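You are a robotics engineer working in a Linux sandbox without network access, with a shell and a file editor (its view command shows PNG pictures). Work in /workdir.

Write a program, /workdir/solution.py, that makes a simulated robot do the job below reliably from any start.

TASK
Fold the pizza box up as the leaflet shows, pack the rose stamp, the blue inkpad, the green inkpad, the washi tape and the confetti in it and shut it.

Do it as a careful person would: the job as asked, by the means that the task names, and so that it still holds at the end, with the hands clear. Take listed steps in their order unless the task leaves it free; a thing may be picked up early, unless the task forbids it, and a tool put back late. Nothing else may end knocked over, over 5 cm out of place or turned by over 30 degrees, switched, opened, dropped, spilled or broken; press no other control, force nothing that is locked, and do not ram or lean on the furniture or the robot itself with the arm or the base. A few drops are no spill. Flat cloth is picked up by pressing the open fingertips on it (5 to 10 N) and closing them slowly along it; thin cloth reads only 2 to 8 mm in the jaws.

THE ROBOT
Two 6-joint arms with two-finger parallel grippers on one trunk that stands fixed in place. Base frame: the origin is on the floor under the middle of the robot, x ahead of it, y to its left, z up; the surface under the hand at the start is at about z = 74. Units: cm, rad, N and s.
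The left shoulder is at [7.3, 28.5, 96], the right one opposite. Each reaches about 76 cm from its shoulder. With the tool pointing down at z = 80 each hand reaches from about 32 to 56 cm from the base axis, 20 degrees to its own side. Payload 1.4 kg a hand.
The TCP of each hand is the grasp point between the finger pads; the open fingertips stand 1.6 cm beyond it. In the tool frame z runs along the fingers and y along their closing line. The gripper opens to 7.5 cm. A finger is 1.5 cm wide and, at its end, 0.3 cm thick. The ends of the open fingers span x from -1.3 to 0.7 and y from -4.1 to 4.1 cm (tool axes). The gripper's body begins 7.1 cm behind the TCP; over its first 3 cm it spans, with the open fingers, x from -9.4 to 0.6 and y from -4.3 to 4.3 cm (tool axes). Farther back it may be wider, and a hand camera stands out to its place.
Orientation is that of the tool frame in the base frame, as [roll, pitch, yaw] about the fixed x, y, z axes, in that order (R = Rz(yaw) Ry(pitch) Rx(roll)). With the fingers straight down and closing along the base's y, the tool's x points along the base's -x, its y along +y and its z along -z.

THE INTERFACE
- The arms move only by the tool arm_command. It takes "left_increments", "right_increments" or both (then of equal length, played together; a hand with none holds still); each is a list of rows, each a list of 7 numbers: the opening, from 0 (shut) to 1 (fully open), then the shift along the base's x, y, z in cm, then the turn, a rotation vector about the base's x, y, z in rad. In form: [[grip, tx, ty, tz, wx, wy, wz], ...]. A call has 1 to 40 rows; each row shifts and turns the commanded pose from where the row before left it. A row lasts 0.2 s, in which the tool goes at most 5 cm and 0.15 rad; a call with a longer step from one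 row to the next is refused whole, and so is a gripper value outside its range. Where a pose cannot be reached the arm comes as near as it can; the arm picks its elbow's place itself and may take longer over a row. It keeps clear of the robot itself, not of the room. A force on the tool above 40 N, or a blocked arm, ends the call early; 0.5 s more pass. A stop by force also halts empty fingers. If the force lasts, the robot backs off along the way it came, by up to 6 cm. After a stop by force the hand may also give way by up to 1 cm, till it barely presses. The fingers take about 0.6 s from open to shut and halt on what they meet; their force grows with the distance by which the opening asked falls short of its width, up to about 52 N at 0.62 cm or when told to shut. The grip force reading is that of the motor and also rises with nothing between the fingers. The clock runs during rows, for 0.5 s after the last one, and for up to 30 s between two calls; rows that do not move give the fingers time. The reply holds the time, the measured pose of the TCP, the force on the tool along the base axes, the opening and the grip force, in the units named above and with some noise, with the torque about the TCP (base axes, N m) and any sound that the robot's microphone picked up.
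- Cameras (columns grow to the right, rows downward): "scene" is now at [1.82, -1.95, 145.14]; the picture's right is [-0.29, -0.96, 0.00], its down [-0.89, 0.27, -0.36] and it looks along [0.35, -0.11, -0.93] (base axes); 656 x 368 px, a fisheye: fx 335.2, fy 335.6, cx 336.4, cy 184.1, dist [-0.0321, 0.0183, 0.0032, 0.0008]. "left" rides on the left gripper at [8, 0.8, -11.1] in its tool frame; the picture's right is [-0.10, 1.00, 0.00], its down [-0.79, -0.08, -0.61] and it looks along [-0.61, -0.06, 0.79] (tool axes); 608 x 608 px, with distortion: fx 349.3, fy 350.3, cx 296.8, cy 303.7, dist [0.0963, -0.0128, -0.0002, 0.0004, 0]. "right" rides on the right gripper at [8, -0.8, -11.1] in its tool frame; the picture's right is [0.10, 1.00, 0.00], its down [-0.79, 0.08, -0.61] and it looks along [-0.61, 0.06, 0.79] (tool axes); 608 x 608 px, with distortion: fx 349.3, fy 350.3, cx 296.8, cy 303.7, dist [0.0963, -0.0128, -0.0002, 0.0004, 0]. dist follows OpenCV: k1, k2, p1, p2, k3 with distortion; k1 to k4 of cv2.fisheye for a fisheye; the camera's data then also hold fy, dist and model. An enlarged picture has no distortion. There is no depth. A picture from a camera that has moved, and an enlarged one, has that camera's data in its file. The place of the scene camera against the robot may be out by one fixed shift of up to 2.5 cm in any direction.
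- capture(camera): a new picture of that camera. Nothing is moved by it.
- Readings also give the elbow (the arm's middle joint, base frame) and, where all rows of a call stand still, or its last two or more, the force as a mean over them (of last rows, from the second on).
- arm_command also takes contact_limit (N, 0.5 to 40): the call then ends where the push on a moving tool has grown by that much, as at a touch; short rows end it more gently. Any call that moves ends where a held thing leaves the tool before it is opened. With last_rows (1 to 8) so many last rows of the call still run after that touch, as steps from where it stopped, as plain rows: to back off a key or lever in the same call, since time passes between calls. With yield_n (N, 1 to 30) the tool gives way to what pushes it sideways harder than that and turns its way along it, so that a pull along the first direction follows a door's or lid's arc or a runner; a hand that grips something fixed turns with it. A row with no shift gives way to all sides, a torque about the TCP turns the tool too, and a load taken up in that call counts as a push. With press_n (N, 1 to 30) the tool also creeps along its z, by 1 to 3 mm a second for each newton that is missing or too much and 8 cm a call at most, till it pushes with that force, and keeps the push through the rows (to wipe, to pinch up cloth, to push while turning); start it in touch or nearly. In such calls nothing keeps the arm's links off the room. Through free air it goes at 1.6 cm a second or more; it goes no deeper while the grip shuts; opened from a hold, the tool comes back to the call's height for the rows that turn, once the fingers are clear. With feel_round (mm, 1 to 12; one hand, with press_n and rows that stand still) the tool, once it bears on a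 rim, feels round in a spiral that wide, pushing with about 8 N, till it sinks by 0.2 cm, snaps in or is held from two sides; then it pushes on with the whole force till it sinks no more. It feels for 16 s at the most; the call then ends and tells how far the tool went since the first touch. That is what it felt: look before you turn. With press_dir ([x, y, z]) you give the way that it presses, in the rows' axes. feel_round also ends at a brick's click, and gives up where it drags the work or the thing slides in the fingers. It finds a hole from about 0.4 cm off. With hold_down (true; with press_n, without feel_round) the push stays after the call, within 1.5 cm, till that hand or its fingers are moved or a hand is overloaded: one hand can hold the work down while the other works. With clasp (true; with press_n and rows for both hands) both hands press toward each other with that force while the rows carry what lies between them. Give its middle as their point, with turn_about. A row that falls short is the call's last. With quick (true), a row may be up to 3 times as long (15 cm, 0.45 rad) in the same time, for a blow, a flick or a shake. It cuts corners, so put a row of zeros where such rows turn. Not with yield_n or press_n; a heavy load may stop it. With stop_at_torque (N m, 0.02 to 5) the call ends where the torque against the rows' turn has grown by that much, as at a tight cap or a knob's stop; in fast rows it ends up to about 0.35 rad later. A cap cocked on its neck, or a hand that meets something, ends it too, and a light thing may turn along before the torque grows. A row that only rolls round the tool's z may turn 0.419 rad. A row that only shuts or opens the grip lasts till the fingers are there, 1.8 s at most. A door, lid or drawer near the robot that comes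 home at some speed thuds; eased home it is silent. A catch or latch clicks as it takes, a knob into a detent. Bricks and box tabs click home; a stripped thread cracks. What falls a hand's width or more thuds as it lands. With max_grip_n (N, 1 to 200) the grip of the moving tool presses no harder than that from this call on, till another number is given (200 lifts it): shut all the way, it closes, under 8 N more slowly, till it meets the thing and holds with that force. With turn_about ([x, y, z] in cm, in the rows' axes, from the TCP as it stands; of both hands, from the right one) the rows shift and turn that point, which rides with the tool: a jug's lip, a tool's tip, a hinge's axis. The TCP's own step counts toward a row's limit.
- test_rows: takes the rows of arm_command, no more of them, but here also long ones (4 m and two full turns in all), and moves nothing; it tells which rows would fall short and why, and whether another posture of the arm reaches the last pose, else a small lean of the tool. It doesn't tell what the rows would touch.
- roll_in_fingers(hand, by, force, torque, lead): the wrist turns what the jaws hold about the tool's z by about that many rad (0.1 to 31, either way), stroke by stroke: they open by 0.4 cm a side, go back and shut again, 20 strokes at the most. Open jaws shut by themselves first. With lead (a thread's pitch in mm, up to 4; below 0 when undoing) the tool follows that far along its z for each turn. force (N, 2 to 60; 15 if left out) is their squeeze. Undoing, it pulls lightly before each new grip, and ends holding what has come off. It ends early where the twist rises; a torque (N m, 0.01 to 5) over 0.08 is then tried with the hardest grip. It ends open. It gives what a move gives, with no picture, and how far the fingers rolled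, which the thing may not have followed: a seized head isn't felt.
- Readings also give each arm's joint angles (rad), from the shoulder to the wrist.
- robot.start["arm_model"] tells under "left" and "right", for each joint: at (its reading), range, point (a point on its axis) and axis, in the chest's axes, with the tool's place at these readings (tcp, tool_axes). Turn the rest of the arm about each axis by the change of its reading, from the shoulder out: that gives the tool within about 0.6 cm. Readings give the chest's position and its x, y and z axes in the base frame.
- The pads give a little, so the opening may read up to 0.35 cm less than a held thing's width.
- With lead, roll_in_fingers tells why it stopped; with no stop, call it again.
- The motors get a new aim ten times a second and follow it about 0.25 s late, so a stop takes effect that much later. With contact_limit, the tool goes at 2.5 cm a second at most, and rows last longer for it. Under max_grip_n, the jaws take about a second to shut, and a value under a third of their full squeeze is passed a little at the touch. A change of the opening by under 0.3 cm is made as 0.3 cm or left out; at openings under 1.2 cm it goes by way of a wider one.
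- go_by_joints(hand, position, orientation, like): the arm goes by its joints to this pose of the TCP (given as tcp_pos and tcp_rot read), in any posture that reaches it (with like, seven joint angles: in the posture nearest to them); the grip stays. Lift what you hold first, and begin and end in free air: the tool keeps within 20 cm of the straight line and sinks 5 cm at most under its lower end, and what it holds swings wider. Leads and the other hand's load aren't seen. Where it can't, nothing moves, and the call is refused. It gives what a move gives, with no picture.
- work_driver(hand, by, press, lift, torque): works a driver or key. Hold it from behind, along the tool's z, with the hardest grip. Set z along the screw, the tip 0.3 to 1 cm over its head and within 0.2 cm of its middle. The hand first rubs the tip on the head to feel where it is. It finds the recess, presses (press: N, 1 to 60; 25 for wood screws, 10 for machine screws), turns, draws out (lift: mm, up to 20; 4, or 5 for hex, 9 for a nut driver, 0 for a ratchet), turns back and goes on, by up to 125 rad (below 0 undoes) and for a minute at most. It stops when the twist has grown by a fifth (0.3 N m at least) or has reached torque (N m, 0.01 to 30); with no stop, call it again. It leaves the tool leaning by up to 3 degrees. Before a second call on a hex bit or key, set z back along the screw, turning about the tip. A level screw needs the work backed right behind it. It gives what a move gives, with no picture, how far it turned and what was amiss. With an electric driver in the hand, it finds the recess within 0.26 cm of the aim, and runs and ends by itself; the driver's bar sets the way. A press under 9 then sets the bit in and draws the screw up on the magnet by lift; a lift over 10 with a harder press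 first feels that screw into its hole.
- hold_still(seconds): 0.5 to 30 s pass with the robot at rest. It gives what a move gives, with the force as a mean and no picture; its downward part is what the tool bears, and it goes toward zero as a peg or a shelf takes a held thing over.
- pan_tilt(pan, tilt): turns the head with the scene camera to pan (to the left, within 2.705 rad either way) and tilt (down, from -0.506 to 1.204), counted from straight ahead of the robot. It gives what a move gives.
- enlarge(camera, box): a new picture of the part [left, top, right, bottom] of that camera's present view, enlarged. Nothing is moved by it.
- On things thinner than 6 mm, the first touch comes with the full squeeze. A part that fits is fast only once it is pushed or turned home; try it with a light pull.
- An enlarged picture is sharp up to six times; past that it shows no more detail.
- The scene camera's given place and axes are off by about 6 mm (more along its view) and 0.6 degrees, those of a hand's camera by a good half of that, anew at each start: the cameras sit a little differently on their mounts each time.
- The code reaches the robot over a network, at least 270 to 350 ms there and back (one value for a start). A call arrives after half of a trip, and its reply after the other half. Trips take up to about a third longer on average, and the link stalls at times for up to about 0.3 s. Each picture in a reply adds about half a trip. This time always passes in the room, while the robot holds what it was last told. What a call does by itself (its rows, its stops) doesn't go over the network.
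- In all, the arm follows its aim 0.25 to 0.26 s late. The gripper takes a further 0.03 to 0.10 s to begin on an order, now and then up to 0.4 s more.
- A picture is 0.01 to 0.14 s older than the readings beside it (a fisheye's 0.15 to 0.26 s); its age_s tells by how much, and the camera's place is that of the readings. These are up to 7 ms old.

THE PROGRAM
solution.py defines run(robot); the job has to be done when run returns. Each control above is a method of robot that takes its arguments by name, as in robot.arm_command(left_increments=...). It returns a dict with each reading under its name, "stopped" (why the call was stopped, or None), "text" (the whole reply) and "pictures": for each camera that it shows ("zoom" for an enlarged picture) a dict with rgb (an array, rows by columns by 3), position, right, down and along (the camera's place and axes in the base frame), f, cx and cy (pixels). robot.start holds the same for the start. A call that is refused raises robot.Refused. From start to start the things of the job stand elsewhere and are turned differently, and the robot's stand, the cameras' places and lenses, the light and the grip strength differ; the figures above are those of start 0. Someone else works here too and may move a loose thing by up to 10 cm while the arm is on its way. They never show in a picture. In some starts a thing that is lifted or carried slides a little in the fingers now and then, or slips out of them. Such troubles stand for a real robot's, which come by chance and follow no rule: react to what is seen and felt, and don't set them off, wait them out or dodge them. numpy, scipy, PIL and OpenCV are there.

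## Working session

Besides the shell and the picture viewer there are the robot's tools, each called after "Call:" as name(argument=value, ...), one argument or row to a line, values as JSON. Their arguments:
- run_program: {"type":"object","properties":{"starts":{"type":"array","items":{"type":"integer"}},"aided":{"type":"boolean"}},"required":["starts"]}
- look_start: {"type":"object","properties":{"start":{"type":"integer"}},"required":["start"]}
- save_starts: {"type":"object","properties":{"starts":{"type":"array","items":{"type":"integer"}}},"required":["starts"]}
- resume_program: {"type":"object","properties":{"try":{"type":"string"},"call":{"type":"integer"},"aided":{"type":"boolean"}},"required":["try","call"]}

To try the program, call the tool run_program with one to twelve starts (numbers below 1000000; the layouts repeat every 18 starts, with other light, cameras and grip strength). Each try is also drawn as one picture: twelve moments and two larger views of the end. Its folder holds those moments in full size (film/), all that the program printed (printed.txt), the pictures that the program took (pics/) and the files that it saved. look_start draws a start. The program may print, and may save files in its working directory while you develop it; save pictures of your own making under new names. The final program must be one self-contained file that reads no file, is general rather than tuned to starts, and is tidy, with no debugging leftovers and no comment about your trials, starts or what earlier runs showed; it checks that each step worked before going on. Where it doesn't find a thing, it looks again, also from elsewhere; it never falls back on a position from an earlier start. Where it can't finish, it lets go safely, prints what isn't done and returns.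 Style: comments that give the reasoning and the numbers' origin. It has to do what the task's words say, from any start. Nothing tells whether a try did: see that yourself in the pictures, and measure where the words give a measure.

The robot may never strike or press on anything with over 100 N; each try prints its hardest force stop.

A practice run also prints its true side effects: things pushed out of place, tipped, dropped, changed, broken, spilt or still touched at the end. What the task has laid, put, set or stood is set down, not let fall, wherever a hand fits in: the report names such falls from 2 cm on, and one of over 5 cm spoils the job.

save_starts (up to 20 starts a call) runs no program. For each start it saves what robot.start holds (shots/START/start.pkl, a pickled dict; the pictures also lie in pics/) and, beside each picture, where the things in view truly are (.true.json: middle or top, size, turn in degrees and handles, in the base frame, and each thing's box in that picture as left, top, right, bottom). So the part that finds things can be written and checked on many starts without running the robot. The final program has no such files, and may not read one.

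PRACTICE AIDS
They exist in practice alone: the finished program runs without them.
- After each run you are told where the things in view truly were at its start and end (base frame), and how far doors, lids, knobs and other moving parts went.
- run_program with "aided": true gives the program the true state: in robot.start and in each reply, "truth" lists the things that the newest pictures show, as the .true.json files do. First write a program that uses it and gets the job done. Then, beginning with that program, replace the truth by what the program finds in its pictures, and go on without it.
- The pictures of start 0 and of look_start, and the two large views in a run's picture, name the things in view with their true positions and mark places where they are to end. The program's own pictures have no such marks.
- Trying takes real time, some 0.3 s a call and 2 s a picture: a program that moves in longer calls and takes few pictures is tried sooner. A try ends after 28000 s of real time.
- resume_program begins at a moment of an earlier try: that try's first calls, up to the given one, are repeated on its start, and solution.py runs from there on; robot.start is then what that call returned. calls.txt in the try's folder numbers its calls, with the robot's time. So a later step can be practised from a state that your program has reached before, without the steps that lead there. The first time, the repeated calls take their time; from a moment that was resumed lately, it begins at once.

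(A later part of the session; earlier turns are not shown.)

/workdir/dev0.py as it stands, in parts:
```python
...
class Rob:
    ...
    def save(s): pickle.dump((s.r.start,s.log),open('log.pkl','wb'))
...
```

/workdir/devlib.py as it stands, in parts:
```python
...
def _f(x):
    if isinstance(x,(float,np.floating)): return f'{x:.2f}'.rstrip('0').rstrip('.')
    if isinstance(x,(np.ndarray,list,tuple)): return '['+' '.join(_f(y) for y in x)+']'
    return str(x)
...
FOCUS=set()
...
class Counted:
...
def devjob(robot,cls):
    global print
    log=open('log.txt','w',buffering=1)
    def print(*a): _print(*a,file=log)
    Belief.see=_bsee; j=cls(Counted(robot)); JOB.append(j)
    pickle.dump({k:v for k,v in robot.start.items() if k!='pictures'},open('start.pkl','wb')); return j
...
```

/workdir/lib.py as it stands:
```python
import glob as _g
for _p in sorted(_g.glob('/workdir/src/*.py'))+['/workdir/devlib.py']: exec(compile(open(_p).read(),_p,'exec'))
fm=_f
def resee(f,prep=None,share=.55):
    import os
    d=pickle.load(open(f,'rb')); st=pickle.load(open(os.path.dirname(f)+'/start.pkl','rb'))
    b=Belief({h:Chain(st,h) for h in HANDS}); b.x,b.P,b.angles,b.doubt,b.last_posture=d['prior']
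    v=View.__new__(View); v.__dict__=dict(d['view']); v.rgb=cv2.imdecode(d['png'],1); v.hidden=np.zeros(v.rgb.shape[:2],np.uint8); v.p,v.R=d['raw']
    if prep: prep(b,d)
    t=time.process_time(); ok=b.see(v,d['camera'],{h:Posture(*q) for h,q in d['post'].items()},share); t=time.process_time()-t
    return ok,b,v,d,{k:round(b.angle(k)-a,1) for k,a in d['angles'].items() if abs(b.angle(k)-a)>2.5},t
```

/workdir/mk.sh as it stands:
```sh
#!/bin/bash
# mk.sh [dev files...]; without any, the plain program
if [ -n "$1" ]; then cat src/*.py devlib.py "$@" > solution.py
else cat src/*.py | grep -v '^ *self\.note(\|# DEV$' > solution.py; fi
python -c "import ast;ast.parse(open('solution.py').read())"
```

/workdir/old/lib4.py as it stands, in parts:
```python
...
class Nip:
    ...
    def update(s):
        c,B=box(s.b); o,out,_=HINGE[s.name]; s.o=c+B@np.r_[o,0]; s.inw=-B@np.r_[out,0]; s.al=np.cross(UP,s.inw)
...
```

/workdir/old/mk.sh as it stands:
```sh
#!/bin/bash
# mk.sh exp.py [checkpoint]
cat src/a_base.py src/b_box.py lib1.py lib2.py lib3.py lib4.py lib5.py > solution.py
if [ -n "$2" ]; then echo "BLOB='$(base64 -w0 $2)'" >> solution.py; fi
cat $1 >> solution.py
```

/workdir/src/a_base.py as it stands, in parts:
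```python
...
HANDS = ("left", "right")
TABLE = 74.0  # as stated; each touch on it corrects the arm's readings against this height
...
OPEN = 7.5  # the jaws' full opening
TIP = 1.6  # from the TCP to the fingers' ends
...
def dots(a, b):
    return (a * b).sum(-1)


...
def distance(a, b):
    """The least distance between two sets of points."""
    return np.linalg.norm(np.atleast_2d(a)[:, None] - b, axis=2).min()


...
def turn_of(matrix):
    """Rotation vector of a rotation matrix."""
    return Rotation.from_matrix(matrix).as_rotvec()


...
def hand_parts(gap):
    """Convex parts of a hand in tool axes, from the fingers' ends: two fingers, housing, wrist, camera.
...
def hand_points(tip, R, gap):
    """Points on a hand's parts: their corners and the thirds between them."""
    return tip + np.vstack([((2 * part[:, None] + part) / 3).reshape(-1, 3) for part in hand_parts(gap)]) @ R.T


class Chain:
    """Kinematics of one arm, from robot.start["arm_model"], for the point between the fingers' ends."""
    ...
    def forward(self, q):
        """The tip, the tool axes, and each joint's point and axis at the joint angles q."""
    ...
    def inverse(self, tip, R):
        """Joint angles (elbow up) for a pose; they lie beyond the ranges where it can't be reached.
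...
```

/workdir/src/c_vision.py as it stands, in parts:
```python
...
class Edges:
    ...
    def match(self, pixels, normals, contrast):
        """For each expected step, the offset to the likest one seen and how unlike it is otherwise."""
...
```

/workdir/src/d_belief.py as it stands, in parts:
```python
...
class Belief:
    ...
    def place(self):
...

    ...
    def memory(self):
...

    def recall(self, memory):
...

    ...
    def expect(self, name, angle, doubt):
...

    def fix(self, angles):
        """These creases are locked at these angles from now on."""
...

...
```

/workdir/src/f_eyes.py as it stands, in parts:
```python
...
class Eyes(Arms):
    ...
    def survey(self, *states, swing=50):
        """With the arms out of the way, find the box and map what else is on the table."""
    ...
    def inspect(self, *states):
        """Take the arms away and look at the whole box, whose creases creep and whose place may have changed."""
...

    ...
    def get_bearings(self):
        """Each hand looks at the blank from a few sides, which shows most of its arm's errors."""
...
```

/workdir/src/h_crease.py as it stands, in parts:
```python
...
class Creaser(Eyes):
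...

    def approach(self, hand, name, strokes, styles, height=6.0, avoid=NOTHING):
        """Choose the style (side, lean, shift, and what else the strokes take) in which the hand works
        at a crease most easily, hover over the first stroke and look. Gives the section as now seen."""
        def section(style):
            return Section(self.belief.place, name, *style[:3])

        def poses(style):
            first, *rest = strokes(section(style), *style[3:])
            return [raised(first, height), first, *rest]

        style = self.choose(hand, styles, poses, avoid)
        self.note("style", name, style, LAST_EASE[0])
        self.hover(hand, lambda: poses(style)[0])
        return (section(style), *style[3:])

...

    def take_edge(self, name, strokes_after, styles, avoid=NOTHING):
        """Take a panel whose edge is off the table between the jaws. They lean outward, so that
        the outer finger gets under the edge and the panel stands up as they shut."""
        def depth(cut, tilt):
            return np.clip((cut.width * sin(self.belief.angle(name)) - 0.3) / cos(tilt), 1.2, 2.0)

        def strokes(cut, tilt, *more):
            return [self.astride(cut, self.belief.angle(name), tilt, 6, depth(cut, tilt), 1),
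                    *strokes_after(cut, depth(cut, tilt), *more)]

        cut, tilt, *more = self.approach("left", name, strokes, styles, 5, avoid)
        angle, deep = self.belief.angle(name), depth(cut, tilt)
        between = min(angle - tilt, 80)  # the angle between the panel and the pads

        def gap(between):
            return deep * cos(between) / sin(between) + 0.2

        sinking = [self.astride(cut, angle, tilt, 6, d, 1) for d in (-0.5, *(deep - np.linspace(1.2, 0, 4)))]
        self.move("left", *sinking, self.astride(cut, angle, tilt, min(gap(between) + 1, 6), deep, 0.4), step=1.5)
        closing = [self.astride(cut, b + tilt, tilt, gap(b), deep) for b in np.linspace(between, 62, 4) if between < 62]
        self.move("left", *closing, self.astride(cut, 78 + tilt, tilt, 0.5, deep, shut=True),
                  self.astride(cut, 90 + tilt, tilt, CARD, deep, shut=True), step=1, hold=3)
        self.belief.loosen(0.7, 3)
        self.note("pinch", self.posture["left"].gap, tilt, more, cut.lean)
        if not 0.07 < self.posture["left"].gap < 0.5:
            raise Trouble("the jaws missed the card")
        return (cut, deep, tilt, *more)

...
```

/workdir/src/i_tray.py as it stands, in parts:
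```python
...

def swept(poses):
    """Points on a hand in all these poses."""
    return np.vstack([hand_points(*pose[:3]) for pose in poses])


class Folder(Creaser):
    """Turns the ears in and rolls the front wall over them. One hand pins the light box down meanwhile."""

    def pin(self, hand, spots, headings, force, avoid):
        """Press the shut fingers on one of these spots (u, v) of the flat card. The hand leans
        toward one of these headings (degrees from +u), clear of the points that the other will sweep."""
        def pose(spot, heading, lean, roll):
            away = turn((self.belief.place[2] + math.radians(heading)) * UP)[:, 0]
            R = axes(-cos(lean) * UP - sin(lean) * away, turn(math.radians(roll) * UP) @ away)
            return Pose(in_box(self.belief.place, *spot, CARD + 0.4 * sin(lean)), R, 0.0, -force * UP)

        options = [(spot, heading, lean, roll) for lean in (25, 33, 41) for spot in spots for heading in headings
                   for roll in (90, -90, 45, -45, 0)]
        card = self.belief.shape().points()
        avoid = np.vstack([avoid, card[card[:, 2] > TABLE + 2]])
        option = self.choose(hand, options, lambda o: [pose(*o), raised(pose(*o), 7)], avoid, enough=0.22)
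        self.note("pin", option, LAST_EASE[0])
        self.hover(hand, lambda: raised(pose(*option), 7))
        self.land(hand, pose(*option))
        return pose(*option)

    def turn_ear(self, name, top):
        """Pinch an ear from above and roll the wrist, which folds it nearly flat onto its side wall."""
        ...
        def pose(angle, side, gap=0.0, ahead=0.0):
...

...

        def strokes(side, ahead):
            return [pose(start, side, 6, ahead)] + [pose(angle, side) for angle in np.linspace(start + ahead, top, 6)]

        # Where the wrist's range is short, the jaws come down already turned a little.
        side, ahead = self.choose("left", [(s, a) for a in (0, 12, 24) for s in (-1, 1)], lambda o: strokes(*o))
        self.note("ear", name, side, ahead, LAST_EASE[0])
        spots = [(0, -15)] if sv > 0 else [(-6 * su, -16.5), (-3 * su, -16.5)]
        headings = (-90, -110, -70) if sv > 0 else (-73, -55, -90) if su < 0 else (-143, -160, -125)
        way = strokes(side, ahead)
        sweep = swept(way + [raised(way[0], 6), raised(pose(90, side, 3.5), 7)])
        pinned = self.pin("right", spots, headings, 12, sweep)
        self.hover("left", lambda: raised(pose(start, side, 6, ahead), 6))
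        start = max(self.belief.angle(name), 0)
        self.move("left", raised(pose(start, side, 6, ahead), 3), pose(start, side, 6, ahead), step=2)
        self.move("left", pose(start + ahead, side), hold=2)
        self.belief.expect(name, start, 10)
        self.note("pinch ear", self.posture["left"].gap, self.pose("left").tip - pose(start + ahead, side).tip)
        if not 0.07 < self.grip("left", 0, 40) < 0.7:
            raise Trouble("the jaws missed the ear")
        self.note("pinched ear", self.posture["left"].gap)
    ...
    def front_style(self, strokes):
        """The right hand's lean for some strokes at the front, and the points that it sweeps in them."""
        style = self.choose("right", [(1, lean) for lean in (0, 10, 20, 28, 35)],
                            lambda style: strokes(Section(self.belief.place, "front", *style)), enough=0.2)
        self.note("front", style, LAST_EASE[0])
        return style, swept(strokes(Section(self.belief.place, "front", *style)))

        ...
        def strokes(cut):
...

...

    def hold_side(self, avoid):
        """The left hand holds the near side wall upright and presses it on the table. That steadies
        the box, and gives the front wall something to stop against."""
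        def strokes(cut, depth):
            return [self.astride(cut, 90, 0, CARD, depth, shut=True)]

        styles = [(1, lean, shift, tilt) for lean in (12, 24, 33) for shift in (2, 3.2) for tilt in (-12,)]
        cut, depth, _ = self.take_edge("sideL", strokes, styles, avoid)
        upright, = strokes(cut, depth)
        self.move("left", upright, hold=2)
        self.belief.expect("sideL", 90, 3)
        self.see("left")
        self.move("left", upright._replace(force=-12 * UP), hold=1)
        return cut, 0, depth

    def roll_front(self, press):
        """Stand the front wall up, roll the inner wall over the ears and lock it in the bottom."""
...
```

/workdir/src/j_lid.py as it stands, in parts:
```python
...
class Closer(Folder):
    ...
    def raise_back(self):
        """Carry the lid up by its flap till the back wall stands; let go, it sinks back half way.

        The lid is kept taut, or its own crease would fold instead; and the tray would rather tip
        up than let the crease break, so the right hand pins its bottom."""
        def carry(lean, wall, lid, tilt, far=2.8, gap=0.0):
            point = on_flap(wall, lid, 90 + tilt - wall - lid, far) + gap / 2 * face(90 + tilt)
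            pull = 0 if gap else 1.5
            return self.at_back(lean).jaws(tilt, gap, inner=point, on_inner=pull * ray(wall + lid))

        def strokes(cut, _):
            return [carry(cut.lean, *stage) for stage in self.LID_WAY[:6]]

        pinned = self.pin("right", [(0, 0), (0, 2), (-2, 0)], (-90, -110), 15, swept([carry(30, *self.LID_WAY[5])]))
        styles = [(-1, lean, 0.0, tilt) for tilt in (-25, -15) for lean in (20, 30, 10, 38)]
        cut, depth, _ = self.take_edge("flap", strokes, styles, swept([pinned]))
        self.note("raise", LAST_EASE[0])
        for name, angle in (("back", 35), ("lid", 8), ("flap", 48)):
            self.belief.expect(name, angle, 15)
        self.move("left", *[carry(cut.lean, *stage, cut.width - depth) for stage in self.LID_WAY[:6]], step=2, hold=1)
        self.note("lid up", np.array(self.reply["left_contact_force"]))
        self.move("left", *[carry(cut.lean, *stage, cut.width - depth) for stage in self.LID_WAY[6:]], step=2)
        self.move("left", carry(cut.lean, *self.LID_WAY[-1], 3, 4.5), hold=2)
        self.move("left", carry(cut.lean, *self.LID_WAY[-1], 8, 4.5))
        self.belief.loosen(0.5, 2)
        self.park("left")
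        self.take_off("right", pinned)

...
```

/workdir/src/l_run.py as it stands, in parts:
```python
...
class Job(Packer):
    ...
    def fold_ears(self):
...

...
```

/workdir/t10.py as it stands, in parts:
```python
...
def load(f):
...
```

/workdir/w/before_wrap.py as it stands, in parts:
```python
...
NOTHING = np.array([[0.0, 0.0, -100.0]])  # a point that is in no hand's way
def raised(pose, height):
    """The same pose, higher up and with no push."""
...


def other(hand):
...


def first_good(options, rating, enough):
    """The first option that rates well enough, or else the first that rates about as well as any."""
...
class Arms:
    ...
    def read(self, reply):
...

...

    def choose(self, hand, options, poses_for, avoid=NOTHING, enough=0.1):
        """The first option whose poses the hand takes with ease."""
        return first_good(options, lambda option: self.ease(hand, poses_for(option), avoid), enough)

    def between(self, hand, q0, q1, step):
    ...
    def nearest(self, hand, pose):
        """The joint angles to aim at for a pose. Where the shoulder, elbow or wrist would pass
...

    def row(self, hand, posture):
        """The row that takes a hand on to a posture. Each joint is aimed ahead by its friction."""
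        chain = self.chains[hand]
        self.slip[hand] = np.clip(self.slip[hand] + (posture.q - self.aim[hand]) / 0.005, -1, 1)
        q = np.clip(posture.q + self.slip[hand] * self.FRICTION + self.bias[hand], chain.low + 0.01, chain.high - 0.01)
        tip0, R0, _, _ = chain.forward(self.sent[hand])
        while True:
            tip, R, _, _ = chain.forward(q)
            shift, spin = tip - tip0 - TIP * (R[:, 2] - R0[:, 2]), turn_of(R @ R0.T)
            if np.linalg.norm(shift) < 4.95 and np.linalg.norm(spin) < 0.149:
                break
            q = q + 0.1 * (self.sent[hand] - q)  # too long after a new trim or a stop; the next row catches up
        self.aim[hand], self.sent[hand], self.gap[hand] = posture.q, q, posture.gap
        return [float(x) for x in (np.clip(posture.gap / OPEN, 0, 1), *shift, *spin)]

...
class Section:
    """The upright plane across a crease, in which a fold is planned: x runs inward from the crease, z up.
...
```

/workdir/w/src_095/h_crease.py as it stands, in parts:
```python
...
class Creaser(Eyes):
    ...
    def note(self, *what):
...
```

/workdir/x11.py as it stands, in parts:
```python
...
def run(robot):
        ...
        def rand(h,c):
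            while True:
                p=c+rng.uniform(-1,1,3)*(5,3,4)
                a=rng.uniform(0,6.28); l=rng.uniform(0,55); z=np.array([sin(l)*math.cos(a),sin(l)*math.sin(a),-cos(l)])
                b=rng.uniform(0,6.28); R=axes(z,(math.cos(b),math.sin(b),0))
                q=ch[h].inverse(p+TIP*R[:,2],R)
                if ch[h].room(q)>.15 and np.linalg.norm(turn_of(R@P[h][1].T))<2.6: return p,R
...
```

Call:
resume_program(
  try="097_start109",
  call=219,
)

```text
start 109: the program ran to its end; ended at 901 s after 1357 calls; force stops 0; side effects: none; picture: runs/099_start109/film.png
truly, at the start (base frame, cm): pizza box middle [47.9, 20.4, 74.1], turned -9.0 degrees; rose stamp middle [43.2, -22.5, 75.4], turned 89.0 degrees; pizza box inside top [47.9, 20.5, 74.2], turned -9.0 degrees; blue inkpad middle [36.1, -21.9, 75.3], turned 80.0 degrees; green inkpad middle [36.8, -14.7, 75.3], turned 87.0 degrees; washi tape middle [44.0, -15.4, 75.3], turned 84.0 degrees; confetti middle [50.8, -19.9, 75.4], turned 84.0 degrees; pizza box left front ear middle [35.8, 12.5, 74.1], turned to -0.0 degrees (shut 90.0, open 0.0); gift goods tray middle [43.6, -19.1, 74.6], turned 84.0 degrees; pizza box left side middle [37.3, 22.1, 74.1], turned to -0.0 degrees (shut 90.0, open 0.0); pizza box wall top middle [45.9, 8.0, 74.1], turned to -0.0 degrees (shut 90.0, open 0.0); pizza box front wall middle [46.3, 10.9, 74.1], turned to -0.0 degrees (shut 90.0, open 0.0); pizza box inner wall middle [45.4, 5.3, 74.1], turned to -0.0 degrees (shut 90.0, open 0.0); pizza box left back ear middle [38.8, 31.6, 74.1], turned to 0.0 degrees (shut 90.0, open 0.0); pizza box right front ear middle [56.9, 9.1, 74.1], turned to -0.0 degrees (shut 90.0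, open 0.0); pizza box back wall middle [49.4, 29.9, 74.1], turned to -0.0 degrees (shut 90.0, open 0.0)
truly, at the end (base frame, cm): pizza box middle [40.6, 12.4, 74.1], turned -4.0 degrees; rose stamp middle [43.2, -22.5, 75.4], turned 89.0 degrees; pizza box inside top [40.6, 12.6, 74.3], turned -4.0 degrees; blue inkpad middle [36.1, -21.9, 75.3], turned 80.0 degrees; green inkpad middle [36.8, -14.7, 75.3], turned 87.0 degrees; washi tape middle [44.0, -15.4, 75.3], turned 84.0 degrees; confetti middle [50.8, -19.9, 75.4], turned 84.0 degrees; gift goods tray middle [43.6, -19.1, 74.6], turned 84.0 degrees; pizza box inner wall middle [39.5, -2.9, 74.1], turned to 0.0 degrees (shut 90.0, open 0.0); pizza box left side middle [32.0, 13.0, 76.7], turned to 79.0 degrees (shut 90.0, open 0.0); pizza box left back ear middle [35.2, 19.7, 77.2], turned to 88.0 degrees (shut 90.0, open 0.0); pizza box wall top middle [39.7, -0.1, 74.1], turned to -0.1 degrees (shut 90.0, open 0.0); pizza box right front ear middle [48.6, 2.1, 76.6], turned to -0.9 degrees (shut 90.0, open 0.0); pizza box front wall middle [39.9, 2.8, 74.1], turned to 0.0 degrees (shut 90.0, open 0.0); pizza box left front ear middle [31.3, 3.4, 76.6], turned to -0.3 degrees (shut 90.0, open 0.0); pizza box back wall middle [41.3, 22.0, 74.1], turned to 0.0 degrees (shut 90.0, open 0.0)
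truly, parts that move: pizza box left front ear turns from 90 (shut) to 0 (open) degrees: -0 at the start, -0.3 to -0 on the way, -0.3 at the end; pizza box left side turns from 90 (shut) to 0 (open) degrees: -0 at the start, -0 to 79.1 on the way, 79 at the end; pizza box wall top turns from 90 (shut) to 0 (open) degrees: -0 at the start, -0.3 to -0 on the way, -0.1 at the end; pizza box front wall turns from 90 (shut) to 0 (open) degrees: -0 at the start, -0 to -0 on the way, 0 at the end; pizza box inner wall turns from 90 (shut) to 0 (open) degrees: -0 at the start, -0 to 0.3 on the way, 0 at the end; pizza box left back ear turns from 90 (shut) to 0 (open) degrees: 0 at the start, 0 to 88.2 on the way, 88 at the end; pizza box right front ear turns from 90 (shut) to 0 (open) degrees: -0 at the start, -0.9 to -0 on the way, -0.9 at the end; pizza box back wall turns from 90 (shut) to 0 (open) degrees: -0 at the start, -0 to -0 on the way, 0 at the end
every row is in reach
left hand would fall short: row 3 (row 3: the arm would meet the other arm; short by 1.8 cm and 0.0 rad; another posture of the arm reaches the last pose)
left hand would fall short: row 3 (row 3: the arm would meet the other arm; short by 22.9 cm and 0.0 rad; another posture of the arm reaches the last pose)
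left hand would fall short: row 3 (row 3: the arm would meet the other arm; short by 20.1 cm and 0.0 rad; another posture of the arm reaches the last pose)
left hand would fall short: row 3 (row 3: the arm would meet the other arm; short by 1.4 cm and 0.0 rad; another posture of the arm reaches the last pose)
every row is in reach
left hand would fall short: row 3 (row 3: the arm would meet the other arm; short by 19.5 cm and 0.0 rad; another posture of the arm reaches the last pose)
left hand would fall short: row 3 (row 3: the arm would meet the other arm; short by 23.9 cm and 0.0 rad; another posture of the arm reaches the last pose)
left hand would fall short: row 3 (row 3: the arm would meet the other arm; short by 26.0 cm and 0.0 rad; another posture of the arm reaches the last pose)
right hand would fall short: row 2, 3 (row 2: the arm would meet the other arm; short by 4.3 cm and 0.576 rad; no clear posture reaches the last pose from here; it does with the tool turned by [0.157, -0.419, 0.262] rad about the base axes)
left hand would fall short: row 3 (row 3: the arm would meet the other arm; short by 10.5 cm and 0.0 rad; another posture of the arm reaches the last pose)
left hand would fall short: row 3 (row 3: the arm would meet the other arm; short by 1.4 cm and 0.0 rad; another posture of the arm reaches the last pose)
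left hand would fall short: row 3 (row 3: the arm would meet the other arm; short by 13.4 cm and 0.0 rad; another posture of the arm reaches the last pose)
```

```bash
cd /workdir && cat > fitc.py <<'E'
from lib import *
import re,pickle
from scipy.optimize import least_squares
st=pickle.load(open('runs/098_start109/start.pkl','rb')); ch={h:Chain(st,h) for h in HANDS}
D=[];N=[]
for gl,gr,pr,Rr,pl,Rl,d,t in pickle.load(open('runs/099_start109/coll.pkl','rb')):
    m=re.match(r'left hand would fall short: row 3 \(row 3: the arm would meet the other arm; short by ([\d.]+) cm',t)
    if 'right hand' in t: continue
    if m and float(m[1])<25.5: s=float(m[1]); L=D
    elif 'every row' in t: s=0; L=N
    else: continue
    p=pl+s*d
    f=[ch[h].forward(ch[h].inverse(pp+TIP*R[:,2],R)) for h,pp,R in (('left',p,Rl),('right',pr,Rr))]
    L.append((gl,gr,f))
print(len(D),len(N)); pickle.dump((D,N),open('w/coll2.pkl','wb'))
def segd(a,b,c,d):
    u,v,w=b-a,d-c,a-c
    s=np.linspace(0,1,15)[:,None,None]; P=a+s*u
    t=np.clip(dots(P-c,v)/np.maximum(dots(v,v),1e-9),0,1)[...,None]
    return np.linalg.norm(P-c-t*v,axis=-1).min(0)
names=['fingers','housing','wrist','camera']
for g in ((0,0),(1,0),(1,1)):
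    res={}
    for gl,gr,f in D:
        if (gl,gr)!=g: continue
        best=(99,)
        for i,a in enumerate(hand_parts(gl*7.5)):
            A=f[0][0]+np.vstack([((2*a[:,None]+a)/3).reshape(-1,3)])@f[0][1].T
            for j,b in enumerate(hand_parts(gr*7.5)):
                B=f[1][0]+np.vstack([((2*b[:,None]+b)/3).reshape(-1,3)])@f[1][1].T
                best=min(best,(distance(A,B),tuple(sorted((names[max(i-1,0)],names[max(j-1,0)])))))
        res.setdefault(best[1],[]).append(best[0])
    print(g)
    for k,v in sorted(res.items()): print('  ',k,len(v),np.percentile(v,[0,10,50,90,100]))
E
python fitc.py
```

```text
926 240
(0, 0)
   ('camera', 'camera') 9 [0.34 0.36 0.68 1.85 2.32]
   ('camera', 'fingers') 30 [0.1  0.25 0.52 1.25 9.36]
   ('camera', 'housing') 37 [0.16 0.26 0.61 2.44 6.96]
   ('camera', 'wrist') 25 [0.13 0.21 0.64 3.28 6.85]
   ('fingers', 'fingers') 13 [0.12 0.15 0.31 0.46 0.56]
   ('fingers', 'housing') 44 [0.09 0.19 0.59 2.2  9.36]
   ('fingers', 'wrist') 11 [0.28 0.34 0.78 3.81 4.15]
   ('housing', 'housing') 56 [0.09 0.35 1.26 3.56 5.47]
   ('housing', 'wrist') 94 [ 0.2   0.55  1.73  4.96 13.09]
   ('wrist', 'wrist') 5 [0.55 1.   2.03 2.59 2.6 ]
(1, 0)
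   ('camera', 'camera') 8 [0.16 0.18 0.3  1.49 3.35]
   ('camera', 'fingers') 28 [0.05 0.21 0.47 1.86 9.22]
   ('camera', 'housing') 28 [0.17 0.27 0.46 2.5  4.41]
   ('camera', 'wrist') 19 [ 0.16  0.3   0.44  1.38 11.96]
   ('fingers', 'fingers') 13 [0.13 0.25 0.4  0.52 0.75]
   ('fingers', 'housing') 56 [0.12 0.31 0.53 3.11 7.29]
   ('fingers', 'wrist') 15 [0.11 0.21 1.97 4.47 6.73]
   ('housing', 'housing') 46 [ 0.06  0.22  0.75  2.51 10.88]
   ('housing', 'wrist') 69 [0.21 0.42 1.6  4.61 5.84]
   ('wrist', 'wrist') 4 [2.5  2.59 3.19 4.32 4.65]
(1, 1)
   ('camera', 'camera') 6 [0.22 0.27 0.35 0.59 0.74]
   ('camera', 'fingers') 26 [0.14 0.22 0.46 0.89 3.13]
   ('camera', 'housing') 19 [0.18 0.27 0.5  1.77 3.23]
   ('camera', 'wrist') 21 [0.09 0.3  0.51 4.12 8.08]
   ('fingers', 'fingers') 24 [0.07 0.12 0.3  0.62 1.01]
   ('fingers', 'housing') 72 [0.15 0.25 0.59 2.27 8.99]
   ('fingers', 'wrist') 21 [0.2  0.26 0.83 5.03 5.27]
   ('housing', 'housing') 49 [0.09 0.2  0.57 3.51 4.37]
   ('housing', 'wrist') 77 [0.21 0.34 1.1  5.06 9.65]
   ('wrist', 'wrist') 1 [3.8 3.8 3.8 3.8 3.8]
```

```bash
cd /workdir && cat > fitc2.py <<'E'
from lib import *
import pickle,sys
from scipy.optimize import least_squares
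D,N=pickle.load(open('w/coll2.pkl','rb'))
st=pickle.load(open('runs/098_start109/start.pkl','rb')); ch={h:Chain(st,h) for h in HANDS}
def arr(D): return [[np.array([f[h][k] for _,_,f in D]) for k in range(3)] for h in (0,1)]
A=arr(D); B=arr(N)
f=D[0][2][0]; print('joints in tool', (f[2]-f[0])@f[1])
def segd(a,b,c,d):
    u,v,w=b-a,d-c,a-c
    A,Bq,C,Dq,E=dots(u,u)+1e-9,dots(u,v),dots(v,v)+1e-9,dots(u,w),dots(v,w)
    s=np.clip((Bq*E-C*Dq)/np.maximum(A*C-Bq*Bq,1e-9),0,1); t=np.clip((Bq*s+E)/C,0,1); s=np.clip((Bq*t-Dq)/A,0,1)
    return np.linalg.norm(w+s[:,None]*u-t[:,None]*v,axis=1)
def caps(x,X):
    tip,R,P=X; out=[]
    for c in x[4:].reshape(-1,5):
        out.append((tip+R@np.array([c[0],0,c[1]]),tip+R@np.array([c[2],0,c[3]]),c[4]))
    out+=[(P[:,2],P[:,3],x[0]),(P[:,3],P[:,4],x[1]),(P[:,4],P[:,5],x[2]),(P[:,1],P[:,2],x[3])]
    return out
def alld(x,A):
    L,Rr=caps(x,A[0]),caps(x,A[1])
    return np.array([[segd(a,b,c,d)-r-s for c,d,s in Rr] for a,b,r in L])
def res(x): return np.r_[alld(x,A).min((0,1)),np.minimum(alld(x,B).min((0,1)),0)]
if __name__=='__main__':
  for x0 in ([5,4,4,5, 0,-2,-3,-9,2, -4,-10,-4,-20,4.5, 8,-13,8,-14,2],[5,4,4,5, 0,-1,0,-9,1.5, -4,-12,-4,-20,5.5, 2,-13,8,-14,2,-3,-6,-3,-10,2]):
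    r=least_squares(res,np.array(x0,float),loss='cauchy',f_scale=.7,max_nfev=40)
    x=r.x; print(x[:4]); print(x[4:].reshape(-1,5)); e=res(x)[:len(D)]; print(np.percentile(e,[1,5,25,50,75,95,99]))
    M=alld(x,A); n=len(M); k=M.reshape(n*n,-1).argmin(0); print(np.bincount(k,minlength=n*n).reshape(n,n))
    X=[]
    for h in HANDS:
        R=Rotation.from_euler('xyz',st[h+'_tcp_rot']).as_matrix(); f=ch[h].forward(ch[h].inverse(np.array(st[h+'_tcp_pos'])+TIP*R[:,2],R)); X.append([v[None] for v in f[:3]])
    print(alld(x,X)[...,0])
    np.save('w/capx.npy',x)
E
time python fitc2.py
```

```text
joints in tool [[  9.75 -47.28 -12.2 ]
 [ 10.12 -44.67 -15.92]
 [  7.1  -22.29 -29.58]
 [ -2.27   0.73 -25.27]
 [ -5.69   3.73 -18.23]
 [ -4.41   0.   -14.7 ]]
[   3.57    5.14 -129.74    8.22]
[[ 10.65  10.48  -9.83 -11.96   0.22]
 [ -8.63  -6.08   0.09 -19.58   0.89]
 [ 10.44 -12.58   6.65 -13.59  -0.35]]
[-2.   -1.48 -0.55  0.13  0.76  3.34  5.67]
[[ 37  29   4   0  49   0   0]
 [  4  11   5   1 105   0   0]
 [  0   1   0   0  31   0   0]
 [  0   0   0   0   1   0   0]
 [  3   8  21  75 510   0  31]
 [  0   0   0   0   0   0   0]
 [  0   0   0   0   0   0   0]]
[[ 13.49  18.51  12.46  10.55  16.75 152.18   8.19]
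 [ 20.21  17.12   9.33  13.33  16.79 150.71  11.7 ]
 [ 29.52  28.47  25.67  24.4   24.81 160.28  23.37]
 [ 33.27  24.43  24.31  11.97  18.82 159.21   8.07]
 [ 24.13  15.25  14.4    5.17  10.98 150.15   3.26]
 [157.53 150.12 148.19 140.05 145.85 285.02 138.14]
 [ 40.44  43.71  40.39  30.88  38.23 177.03  26.24]]
[3.58 5.1  3.64 7.94]
[[-11.92  17.1    5.97  -6.65   0.25]
 [ -1.84 -11.79  -5.11 -23.93   2.73]
 [  9.27 -15.76  10.95 -10.51  -1.61]
 [ -7.21  -4.85  -9.61 -10.81   0.63]]
[-2.24 -1.39 -0.48  0.11  0.72  3.09  5.56]
[[ 63   9   1  26   0  36   2   0]
 [  1   0   5   4   0  30   0   0]
 [  0   2   0   0   0  16   4   0]
 [  3  16   0   6   1 102   2   0]
 [  0   0   0   0   0   1   0   0]
 [  0  12  14   1  75 436   3  26]
 [  0   0  11   3   0  15   0   0]
 [  0   0   0   0   0   0   0   0]]
[[10.28 16.77 12.91 20.82 23.44 22.68 19.5  24.21]
 [17.41 18.2  16.44 25.68 11.56 16.67 19.02  8.08]
 [28.34 28.86 30.08 33.15 27.92 28.16 29.78 27.03]
 [12.69 15.87 10.74 23.72 10.78 16.4  17.53  8.89]
 [28.28 24.96 24.35 33.76 11.95 18.85 25.83  8.34]
 [18.65 16.22 14.47 25.08  5.2  11.06 16.81  3.58]
 [18.22 17.67 15.65 26.41  6.66 12.52 18.26  5.04]
 [42.09 43.51 41.73 49.26 31.15 38.54 43.93 26.79]]
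real	0m18.324s
user	0m24.830s
sys	0m0.107s
```

```bash
cd /workdir && cat > ed.py <<'E'
import glob
def sub(a,b):
    fs=[f for f in glob.glob('src/*.py') if a in open(f).read()]
    assert len(fs)==1 and open(fs[0]).read().count(a)==1,(a,fs)
    s=open(fs[0]).read(); open(fs[0],'w').write(s.replace(a,b))
E
python - <<'E'
from ed import sub
sub('''    def choose(self, hand, options, poses_for, avoid=NOTHING, enough=0.1):
        """The first option whose poses the hand takes with ease."""
        return first_good(options, lambda option: self.ease(hand, poses_for(option), avoid), enough)
''','''    def would_meet(self, hand, pose, others):
        """Whether the robot would stop the other hand short of its poses while this one is in a pose. It keeps
        the elbows and wrists much farther apart than their size, so it is asked, with 1.5 cm to spare."""
        nearer = np.array([0, 1.5 + self.shy, 0]) * (1 if hand == "left" else -1)
        goals = {hand: [pose] * len(others), other(hand): [goal._replace(tip=goal.tip + nearer) for goal in others]}
        rows = {}
        for arm, poses in goals.items():
            first, *rest = [self.nearest(arm, goal) for goal in poses]
            qs = [*np.linspace(self.sent[arm], first, 6), *rest]
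            rows[arm + "_increments"] = [[1.0, *self.increment(arm, *pair)] for pair in zip(qs, qs[1:])]
        text = self.robot.test_rows(**rows)["text"]
        self.note("meet?", hand, text[:150])
        return "other arm" in text

    def choose(self, hand, options, poses_for, avoid=NOTHING, enough=0.1, others=()):
        """The first option whose poses the hand takes with ease, and whose last one leaves the other
        hand room for its own, if there is such an option."""
        avoid = np.vstack([avoid, *(hand_points(*pose[:3]) for pose in others)])
        ease = lru_cache(maxsize=None)(lambda option: self.ease(hand, poses_for(option), avoid))
        untested = list(options) if others else []
        while untested and ease(option := first_good(untested, ease, enough)) > 0:
            if not self.would_meet(hand, poses_for(option)[-1], others):
                return option
            untested.remove(option)
        return first_good(options, ease, enough)
''')
sub('''    def row(self, hand, posture):''','''    def increment(self, hand, q0, q1):
        """The TCP's shift and turn from one posture to another, as six numbers."""
        (tip0, R0, _, _), (tip, R, _, _) = map(self.chains[hand].forward, (q0, q1))
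        return np.r_[tip - tip0 - TIP * (R[:, 2] - R0[:, 2]), turn_of(R @ R0.T)].tolist()

    def row(self, hand, posture):''')
sub('''        tip0, R0, _, _ = chain.forward(self.sent[hand])
        while True:
            tip, R, _, _ = chain.forward(q)
            shift, spin = tip - tip0 - TIP * (R[:, 2] - R0[:, 2]), turn_of(R @ R0.T)
            if np.linalg.norm(shift) < 4.95 and np.linalg.norm(spin) < 0.149:
''','''        while True:
            step = self.increment(hand, self.sent[hand], q)
            if np.linalg.norm(step[:3]) < 4.95 and np.linalg.norm(step[3:]) < 0.149:
''')
sub('''        return [float(x) for x in (np.clip(posture.gap / OPEN, 0, 1), *shift, *spin)]''','''        return [float(np.clip(posture.gap / OPEN, 0, 1)), *step]''')
sub('''def swept(poses):
    """Points on a hand in all these poses."""
    return np.vstack([hand_points(*pose[:3]) for pose in poses])


''','')
sub('def pin(self, hand, spots, headings, force, avoid):','def pin(self, hand, spots, headings, force, others):')
sub('clear of the points that the other will sweep."""','clear of the other hand in its poses."""')
sub('''        avoid = np.vstack([avoid, card[card[:, 2] > TABLE + 2]])
        option = self.choose(hand, options, lambda o: [pose(*o), raised(pose(*o), 7)], avoid, enough=0.22)
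''','''        walls = card[card[:, 2] > TABLE + 2]
        option = self.choose(hand, options, lambda o: [raised(pose(*o), 7), pose(*o)], walls, 0.22, others)
''')
sub('''        sweep = swept(way + [raised(way[0], 6), raised(pose(90, side, 3.5), 7)])
        pinned = self.pin("right", spots, headings, 12, sweep)
''','''        pinned = self.pin("right", spots, headings, 12, [raised(way[0], 6), *way, raised(pose(90, side, 3.5), 7)])
''')
sub('''and the points that it sweeps in them."""''','''and its poses in them."""''')
sub('''        return style, swept(strokes(Section(self.belief.place, "front", *style)))''','''        return style, strokes(Section(self.belief.place, "front", *style))''')
sub('def hold_side(self, avoid):','def hold_side(self, others):')
sub('self.take_edge("sideL", strokes, styles, avoid)','self.take_edge("sideL", strokes, styles, others)')
sub('''        styles = [(1, lean, shift, tilt) for lean in (12, 24, 33) for shift in (2, 3.2) for tilt in (-12,)]''','''        styles = [(1, lean, shift, -12) for lean in (12, 24, 33) for shift in (2, 3.2)]''')
sub('def take_edge(self, name, strokes_after, styles, avoid=NOTHING):','def take_edge(self, name, strokes_after, styles, others=()):')
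sub('self.approach("left", name, strokes, styles, 5, avoid)','self.approach("left", name, strokes, styles, 5, others)')
sub('def approach(self, hand, name, strokes, styles, height=6.0, avoid=NOTHING):','def approach(self, hand, name, strokes, styles, height=6.0, others=()):')
sub('style = self.choose(hand, styles, poses, avoid)','style = self.choose(hand, styles, poses, others=others)')
sub('15, swept([carry(30, *self.LID_WAY[5])]))','15, [carry(30, *self.LID_WAY[5])])')
sub('styles, swept([pinned]))','styles, [pinned])')
E
cat > x12.py <<'E'
class Chosen(Exception): pass
@guarded
def run(robot):
    robot.start={**pickle.load(open('/workdir/runs/098_start109/start.pkl','rb')),**robot.start}
    j=devjob(robot,Job); b=j.belief
    for n,a in dict(sideL=79,sideR=78,earBL=88,earBR=88).items(): b.expect(n,a,5)
    j.survey(); j.get_bearings(); j.survey()
    keep=b.memory(); note=j.note; texts=[]; clutter=j.clutter
    j.note=lambda *w: texts.append(w)
    def hover(*a,**k): raise Chosen
    j.hover=hover
    def trial(name,f):
        texts.clear()
        try: f()
        except Chosen: pass
        m=[w[2] for w in texts if w[0]=='meet?']
        bad=[t for t in m if 'other arm' in t]
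        print(name,_f(b.place),'tests',len(m),'meet',len(bad),_f([w[1:] for w in texts if w[0] in('pin','style')]),bad[0][:130] if bad else '', '||',m[-1][:130] if m and 'every row' not in m[-1] and 'other arm' not in m[-1] else '')
    for x,y in ((38,9),(41,9),(38,13),(41,13),(38,17),(41,17),(40,22)):
        b.recall(keep); d=np.array([x,y,0])-[*b.place[:2],0]; j.clutter=clutter+d*(0,1,0); b.x[:3]=x,y,-.03
        trial('earFL',lambda: j.turn_ear('earFL',168)); trial('earFR',lambda: j.turn_ear('earFR',168))
        b.expect('earFL',88,1); b.expect('earFR',88,1)
        trial('lift_front',j.lift_front); b.expect('front',30,1); trial('roll_front',lambda: j.roll_front(4))
        b.fix(j.LOCKED); b.fixed[:]=False; b.expect('flap',22,1); b.expect('wingL',88,1); b.expect('wingR',88,1)
        pin=j.pin; j.hover=lambda hand,*a,**k: hover() if hand=='left' else None; j.land=lambda *a: None
        trial('raise_back',j.raise_back); j.hover=hover; del j.land
    b.recall(keep); j.clutter=clutter; del j.hover; del j.note
    FOCUS.update({'earFL','earFR'}); j.inspect(); j.fold_ears(); j.note('END')
E
./mk.sh x12.py; grep -n "sweep" src/*.py
```

```text
src/i_tray.py:118:        style, sweep = self.front_style(strokes)
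src/i_tray.py:119:        pinned = self.pin("left", [(-2.5, 0.8), (-2.5, -0.5)], (90, 105, 75), 20, sweep)
src/i_tray.py:187:        style, sweep = self.front_style(strokes)
src/i_tray.py:188:        held = self.hold_side(sweep)
```

Call:
resume_program(
  try="097_start109",
  call=213,
  aided=true,
)

```text
start 109: the program ran to its end; ended at 762 s after 240 calls; force stops 2, the hardest at 40 N; side effects: none; picture: runs/100_start109/film.png
truly, at the start (base frame, cm): pizza box middle [47.9, 20.4, 74.1], turned -9.0 degrees; rose stamp middle [43.2, -22.5, 75.4], turned 89.0 degrees; pizza box inside top [47.9, 20.5, 74.2], turned -9.0 degrees; blue inkpad middle [36.1, -21.9, 75.3], turned 80.0 degrees; green inkpad middle [36.8, -14.7, 75.3], turned 87.0 degrees; washi tape middle [44.0, -15.4, 75.3], turned 84.0 degrees; confetti middle [50.8, -19.9, 75.4], turned 84.0 degrees; pizza box left front ear middle [35.8, 12.5, 74.1], turned to -0.0 degrees (shut 90.0, open 0.0); gift goods tray middle [43.6, -19.1, 74.6], turned 84.0 degrees; pizza box left side middle [37.3, 22.1, 74.1], turned to -0.0 degrees (shut 90.0, open 0.0); pizza box wall top middle [45.9, 8.0, 74.1], turned to -0.0 degrees (shut 90.0, open 0.0); pizza box front wall middle [46.3, 10.9, 74.1], turned to -0.0 degrees (shut 90.0, open 0.0); pizza box inner wall middle [45.4, 5.3, 74.1], turned to -0.0 degrees (shut 90.0, open 0.0); pizza box left back ear middle [38.8, 31.6, 74.1], turned to 0.0 degrees (shut 90.0, open 0.0); pizza box right front ear middle [56.9, 9.1, 74.1], turned to -0.0 degrees (shut 90.0, open 0.0); pizza box back wall middle [49.4, 29.9, 74.1], turned to -0.0 degrees (shut 90.0, open 0.0)
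truly, at the end (base frame, cm): pizza box middle [40.9, 13.5, 74.2], turned -2.0 degrees; rose stamp middle [43.2, -22.5, 75.4], turned 89.0 degrees; pizza box inside top [40.9, 13.6, 74.3], turned -2.0 degrees; blue inkpad middle [36.1, -21.9, 75.3], turned 80.0 degrees; green inkpad middle [36.8, -14.7, 75.3], turned 87.0 degrees; washi tape middle [44.0, -15.4, 75.3], turned 84.0 degrees; confetti middle [50.8, -19.9, 75.4], turned 84.0 degrees; pizza box left lid wing middle [31.7, 32.9, 74.1], turned to 0.6 degrees (shut 90.0, open 0.0); pizza box lid flap middle [41.6, 41.1, 74.1], turned to 0.0 degrees (shut 90.0, open 0.0); pizza box lid middle [41.4, 32.3, 74.1], turned to 0.1 degrees (shut 90.0, open 0.0); pizza box left back ear middle [35.2, 20.5, 77.2], turned to 88.1 degrees (shut 90.0, open 0.0); pizza box back wall middle [41.1, 23.1, 74.1], turned to 0.1 degrees (shut 90.0, open 0.0); pizza box right lid wing middle [51.1, 32.4, 74.1], turned to 0.6 degrees (shut 90.0, open 0.0); pizza box right back ear middle [46.9, 20.2, 77.2], turned to 87.1 degrees (shut 90.0, open 0.0); pizza box left side middle [32.3, 13.7, 76.7], turned to 79.5 degrees (shut 90.0, open 0.0); folded cream t-shirt middle [61.2, -45.5, 77.1], turned -89.0 degrees
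truly, parts that move: pizza box left front ear turns from 90 (shut) to 0 (open) degrees: -0 at the start, -6.3 to 167.3 on the way, 88.6 at the end; pizza box left side turns from 90 (shut) to 0 (open) degrees: -0 at the start, -0 to 139 on the way, 79.5 at the end; pizza box wall top turns from 90 (shut) to 0 (open) degrees: -0 at the start, -0.3 to 0.8 on the way, 0.5 at the end; pizza box front wall turns from 90 (shut) to 0 (open) degrees: -0 at the start, -2 to 1.1 on the way, -1 at the end; pizza box inner wall turns from 90 (shut) to 0 (open) degrees: -0 at the start, -0.1 to 1.1 on the way, 0.3 at the end; pizza box left back ear turns from 90 (shut) to 0 (open) degrees: 0 at the start, -6.3 to 166.9 on the way, 88.1 at the end; pizza box right front ear turns from 90 (shut) to 0 (open) degrees: -0 at the start, -3.3 to 1 on the way, -0.8 at the end; pizza box back wall turns from 90 (shut) to 0 (open) degrees: -0 at the start, -1.5 to 0.2 on the way, 0.1 at the end
```

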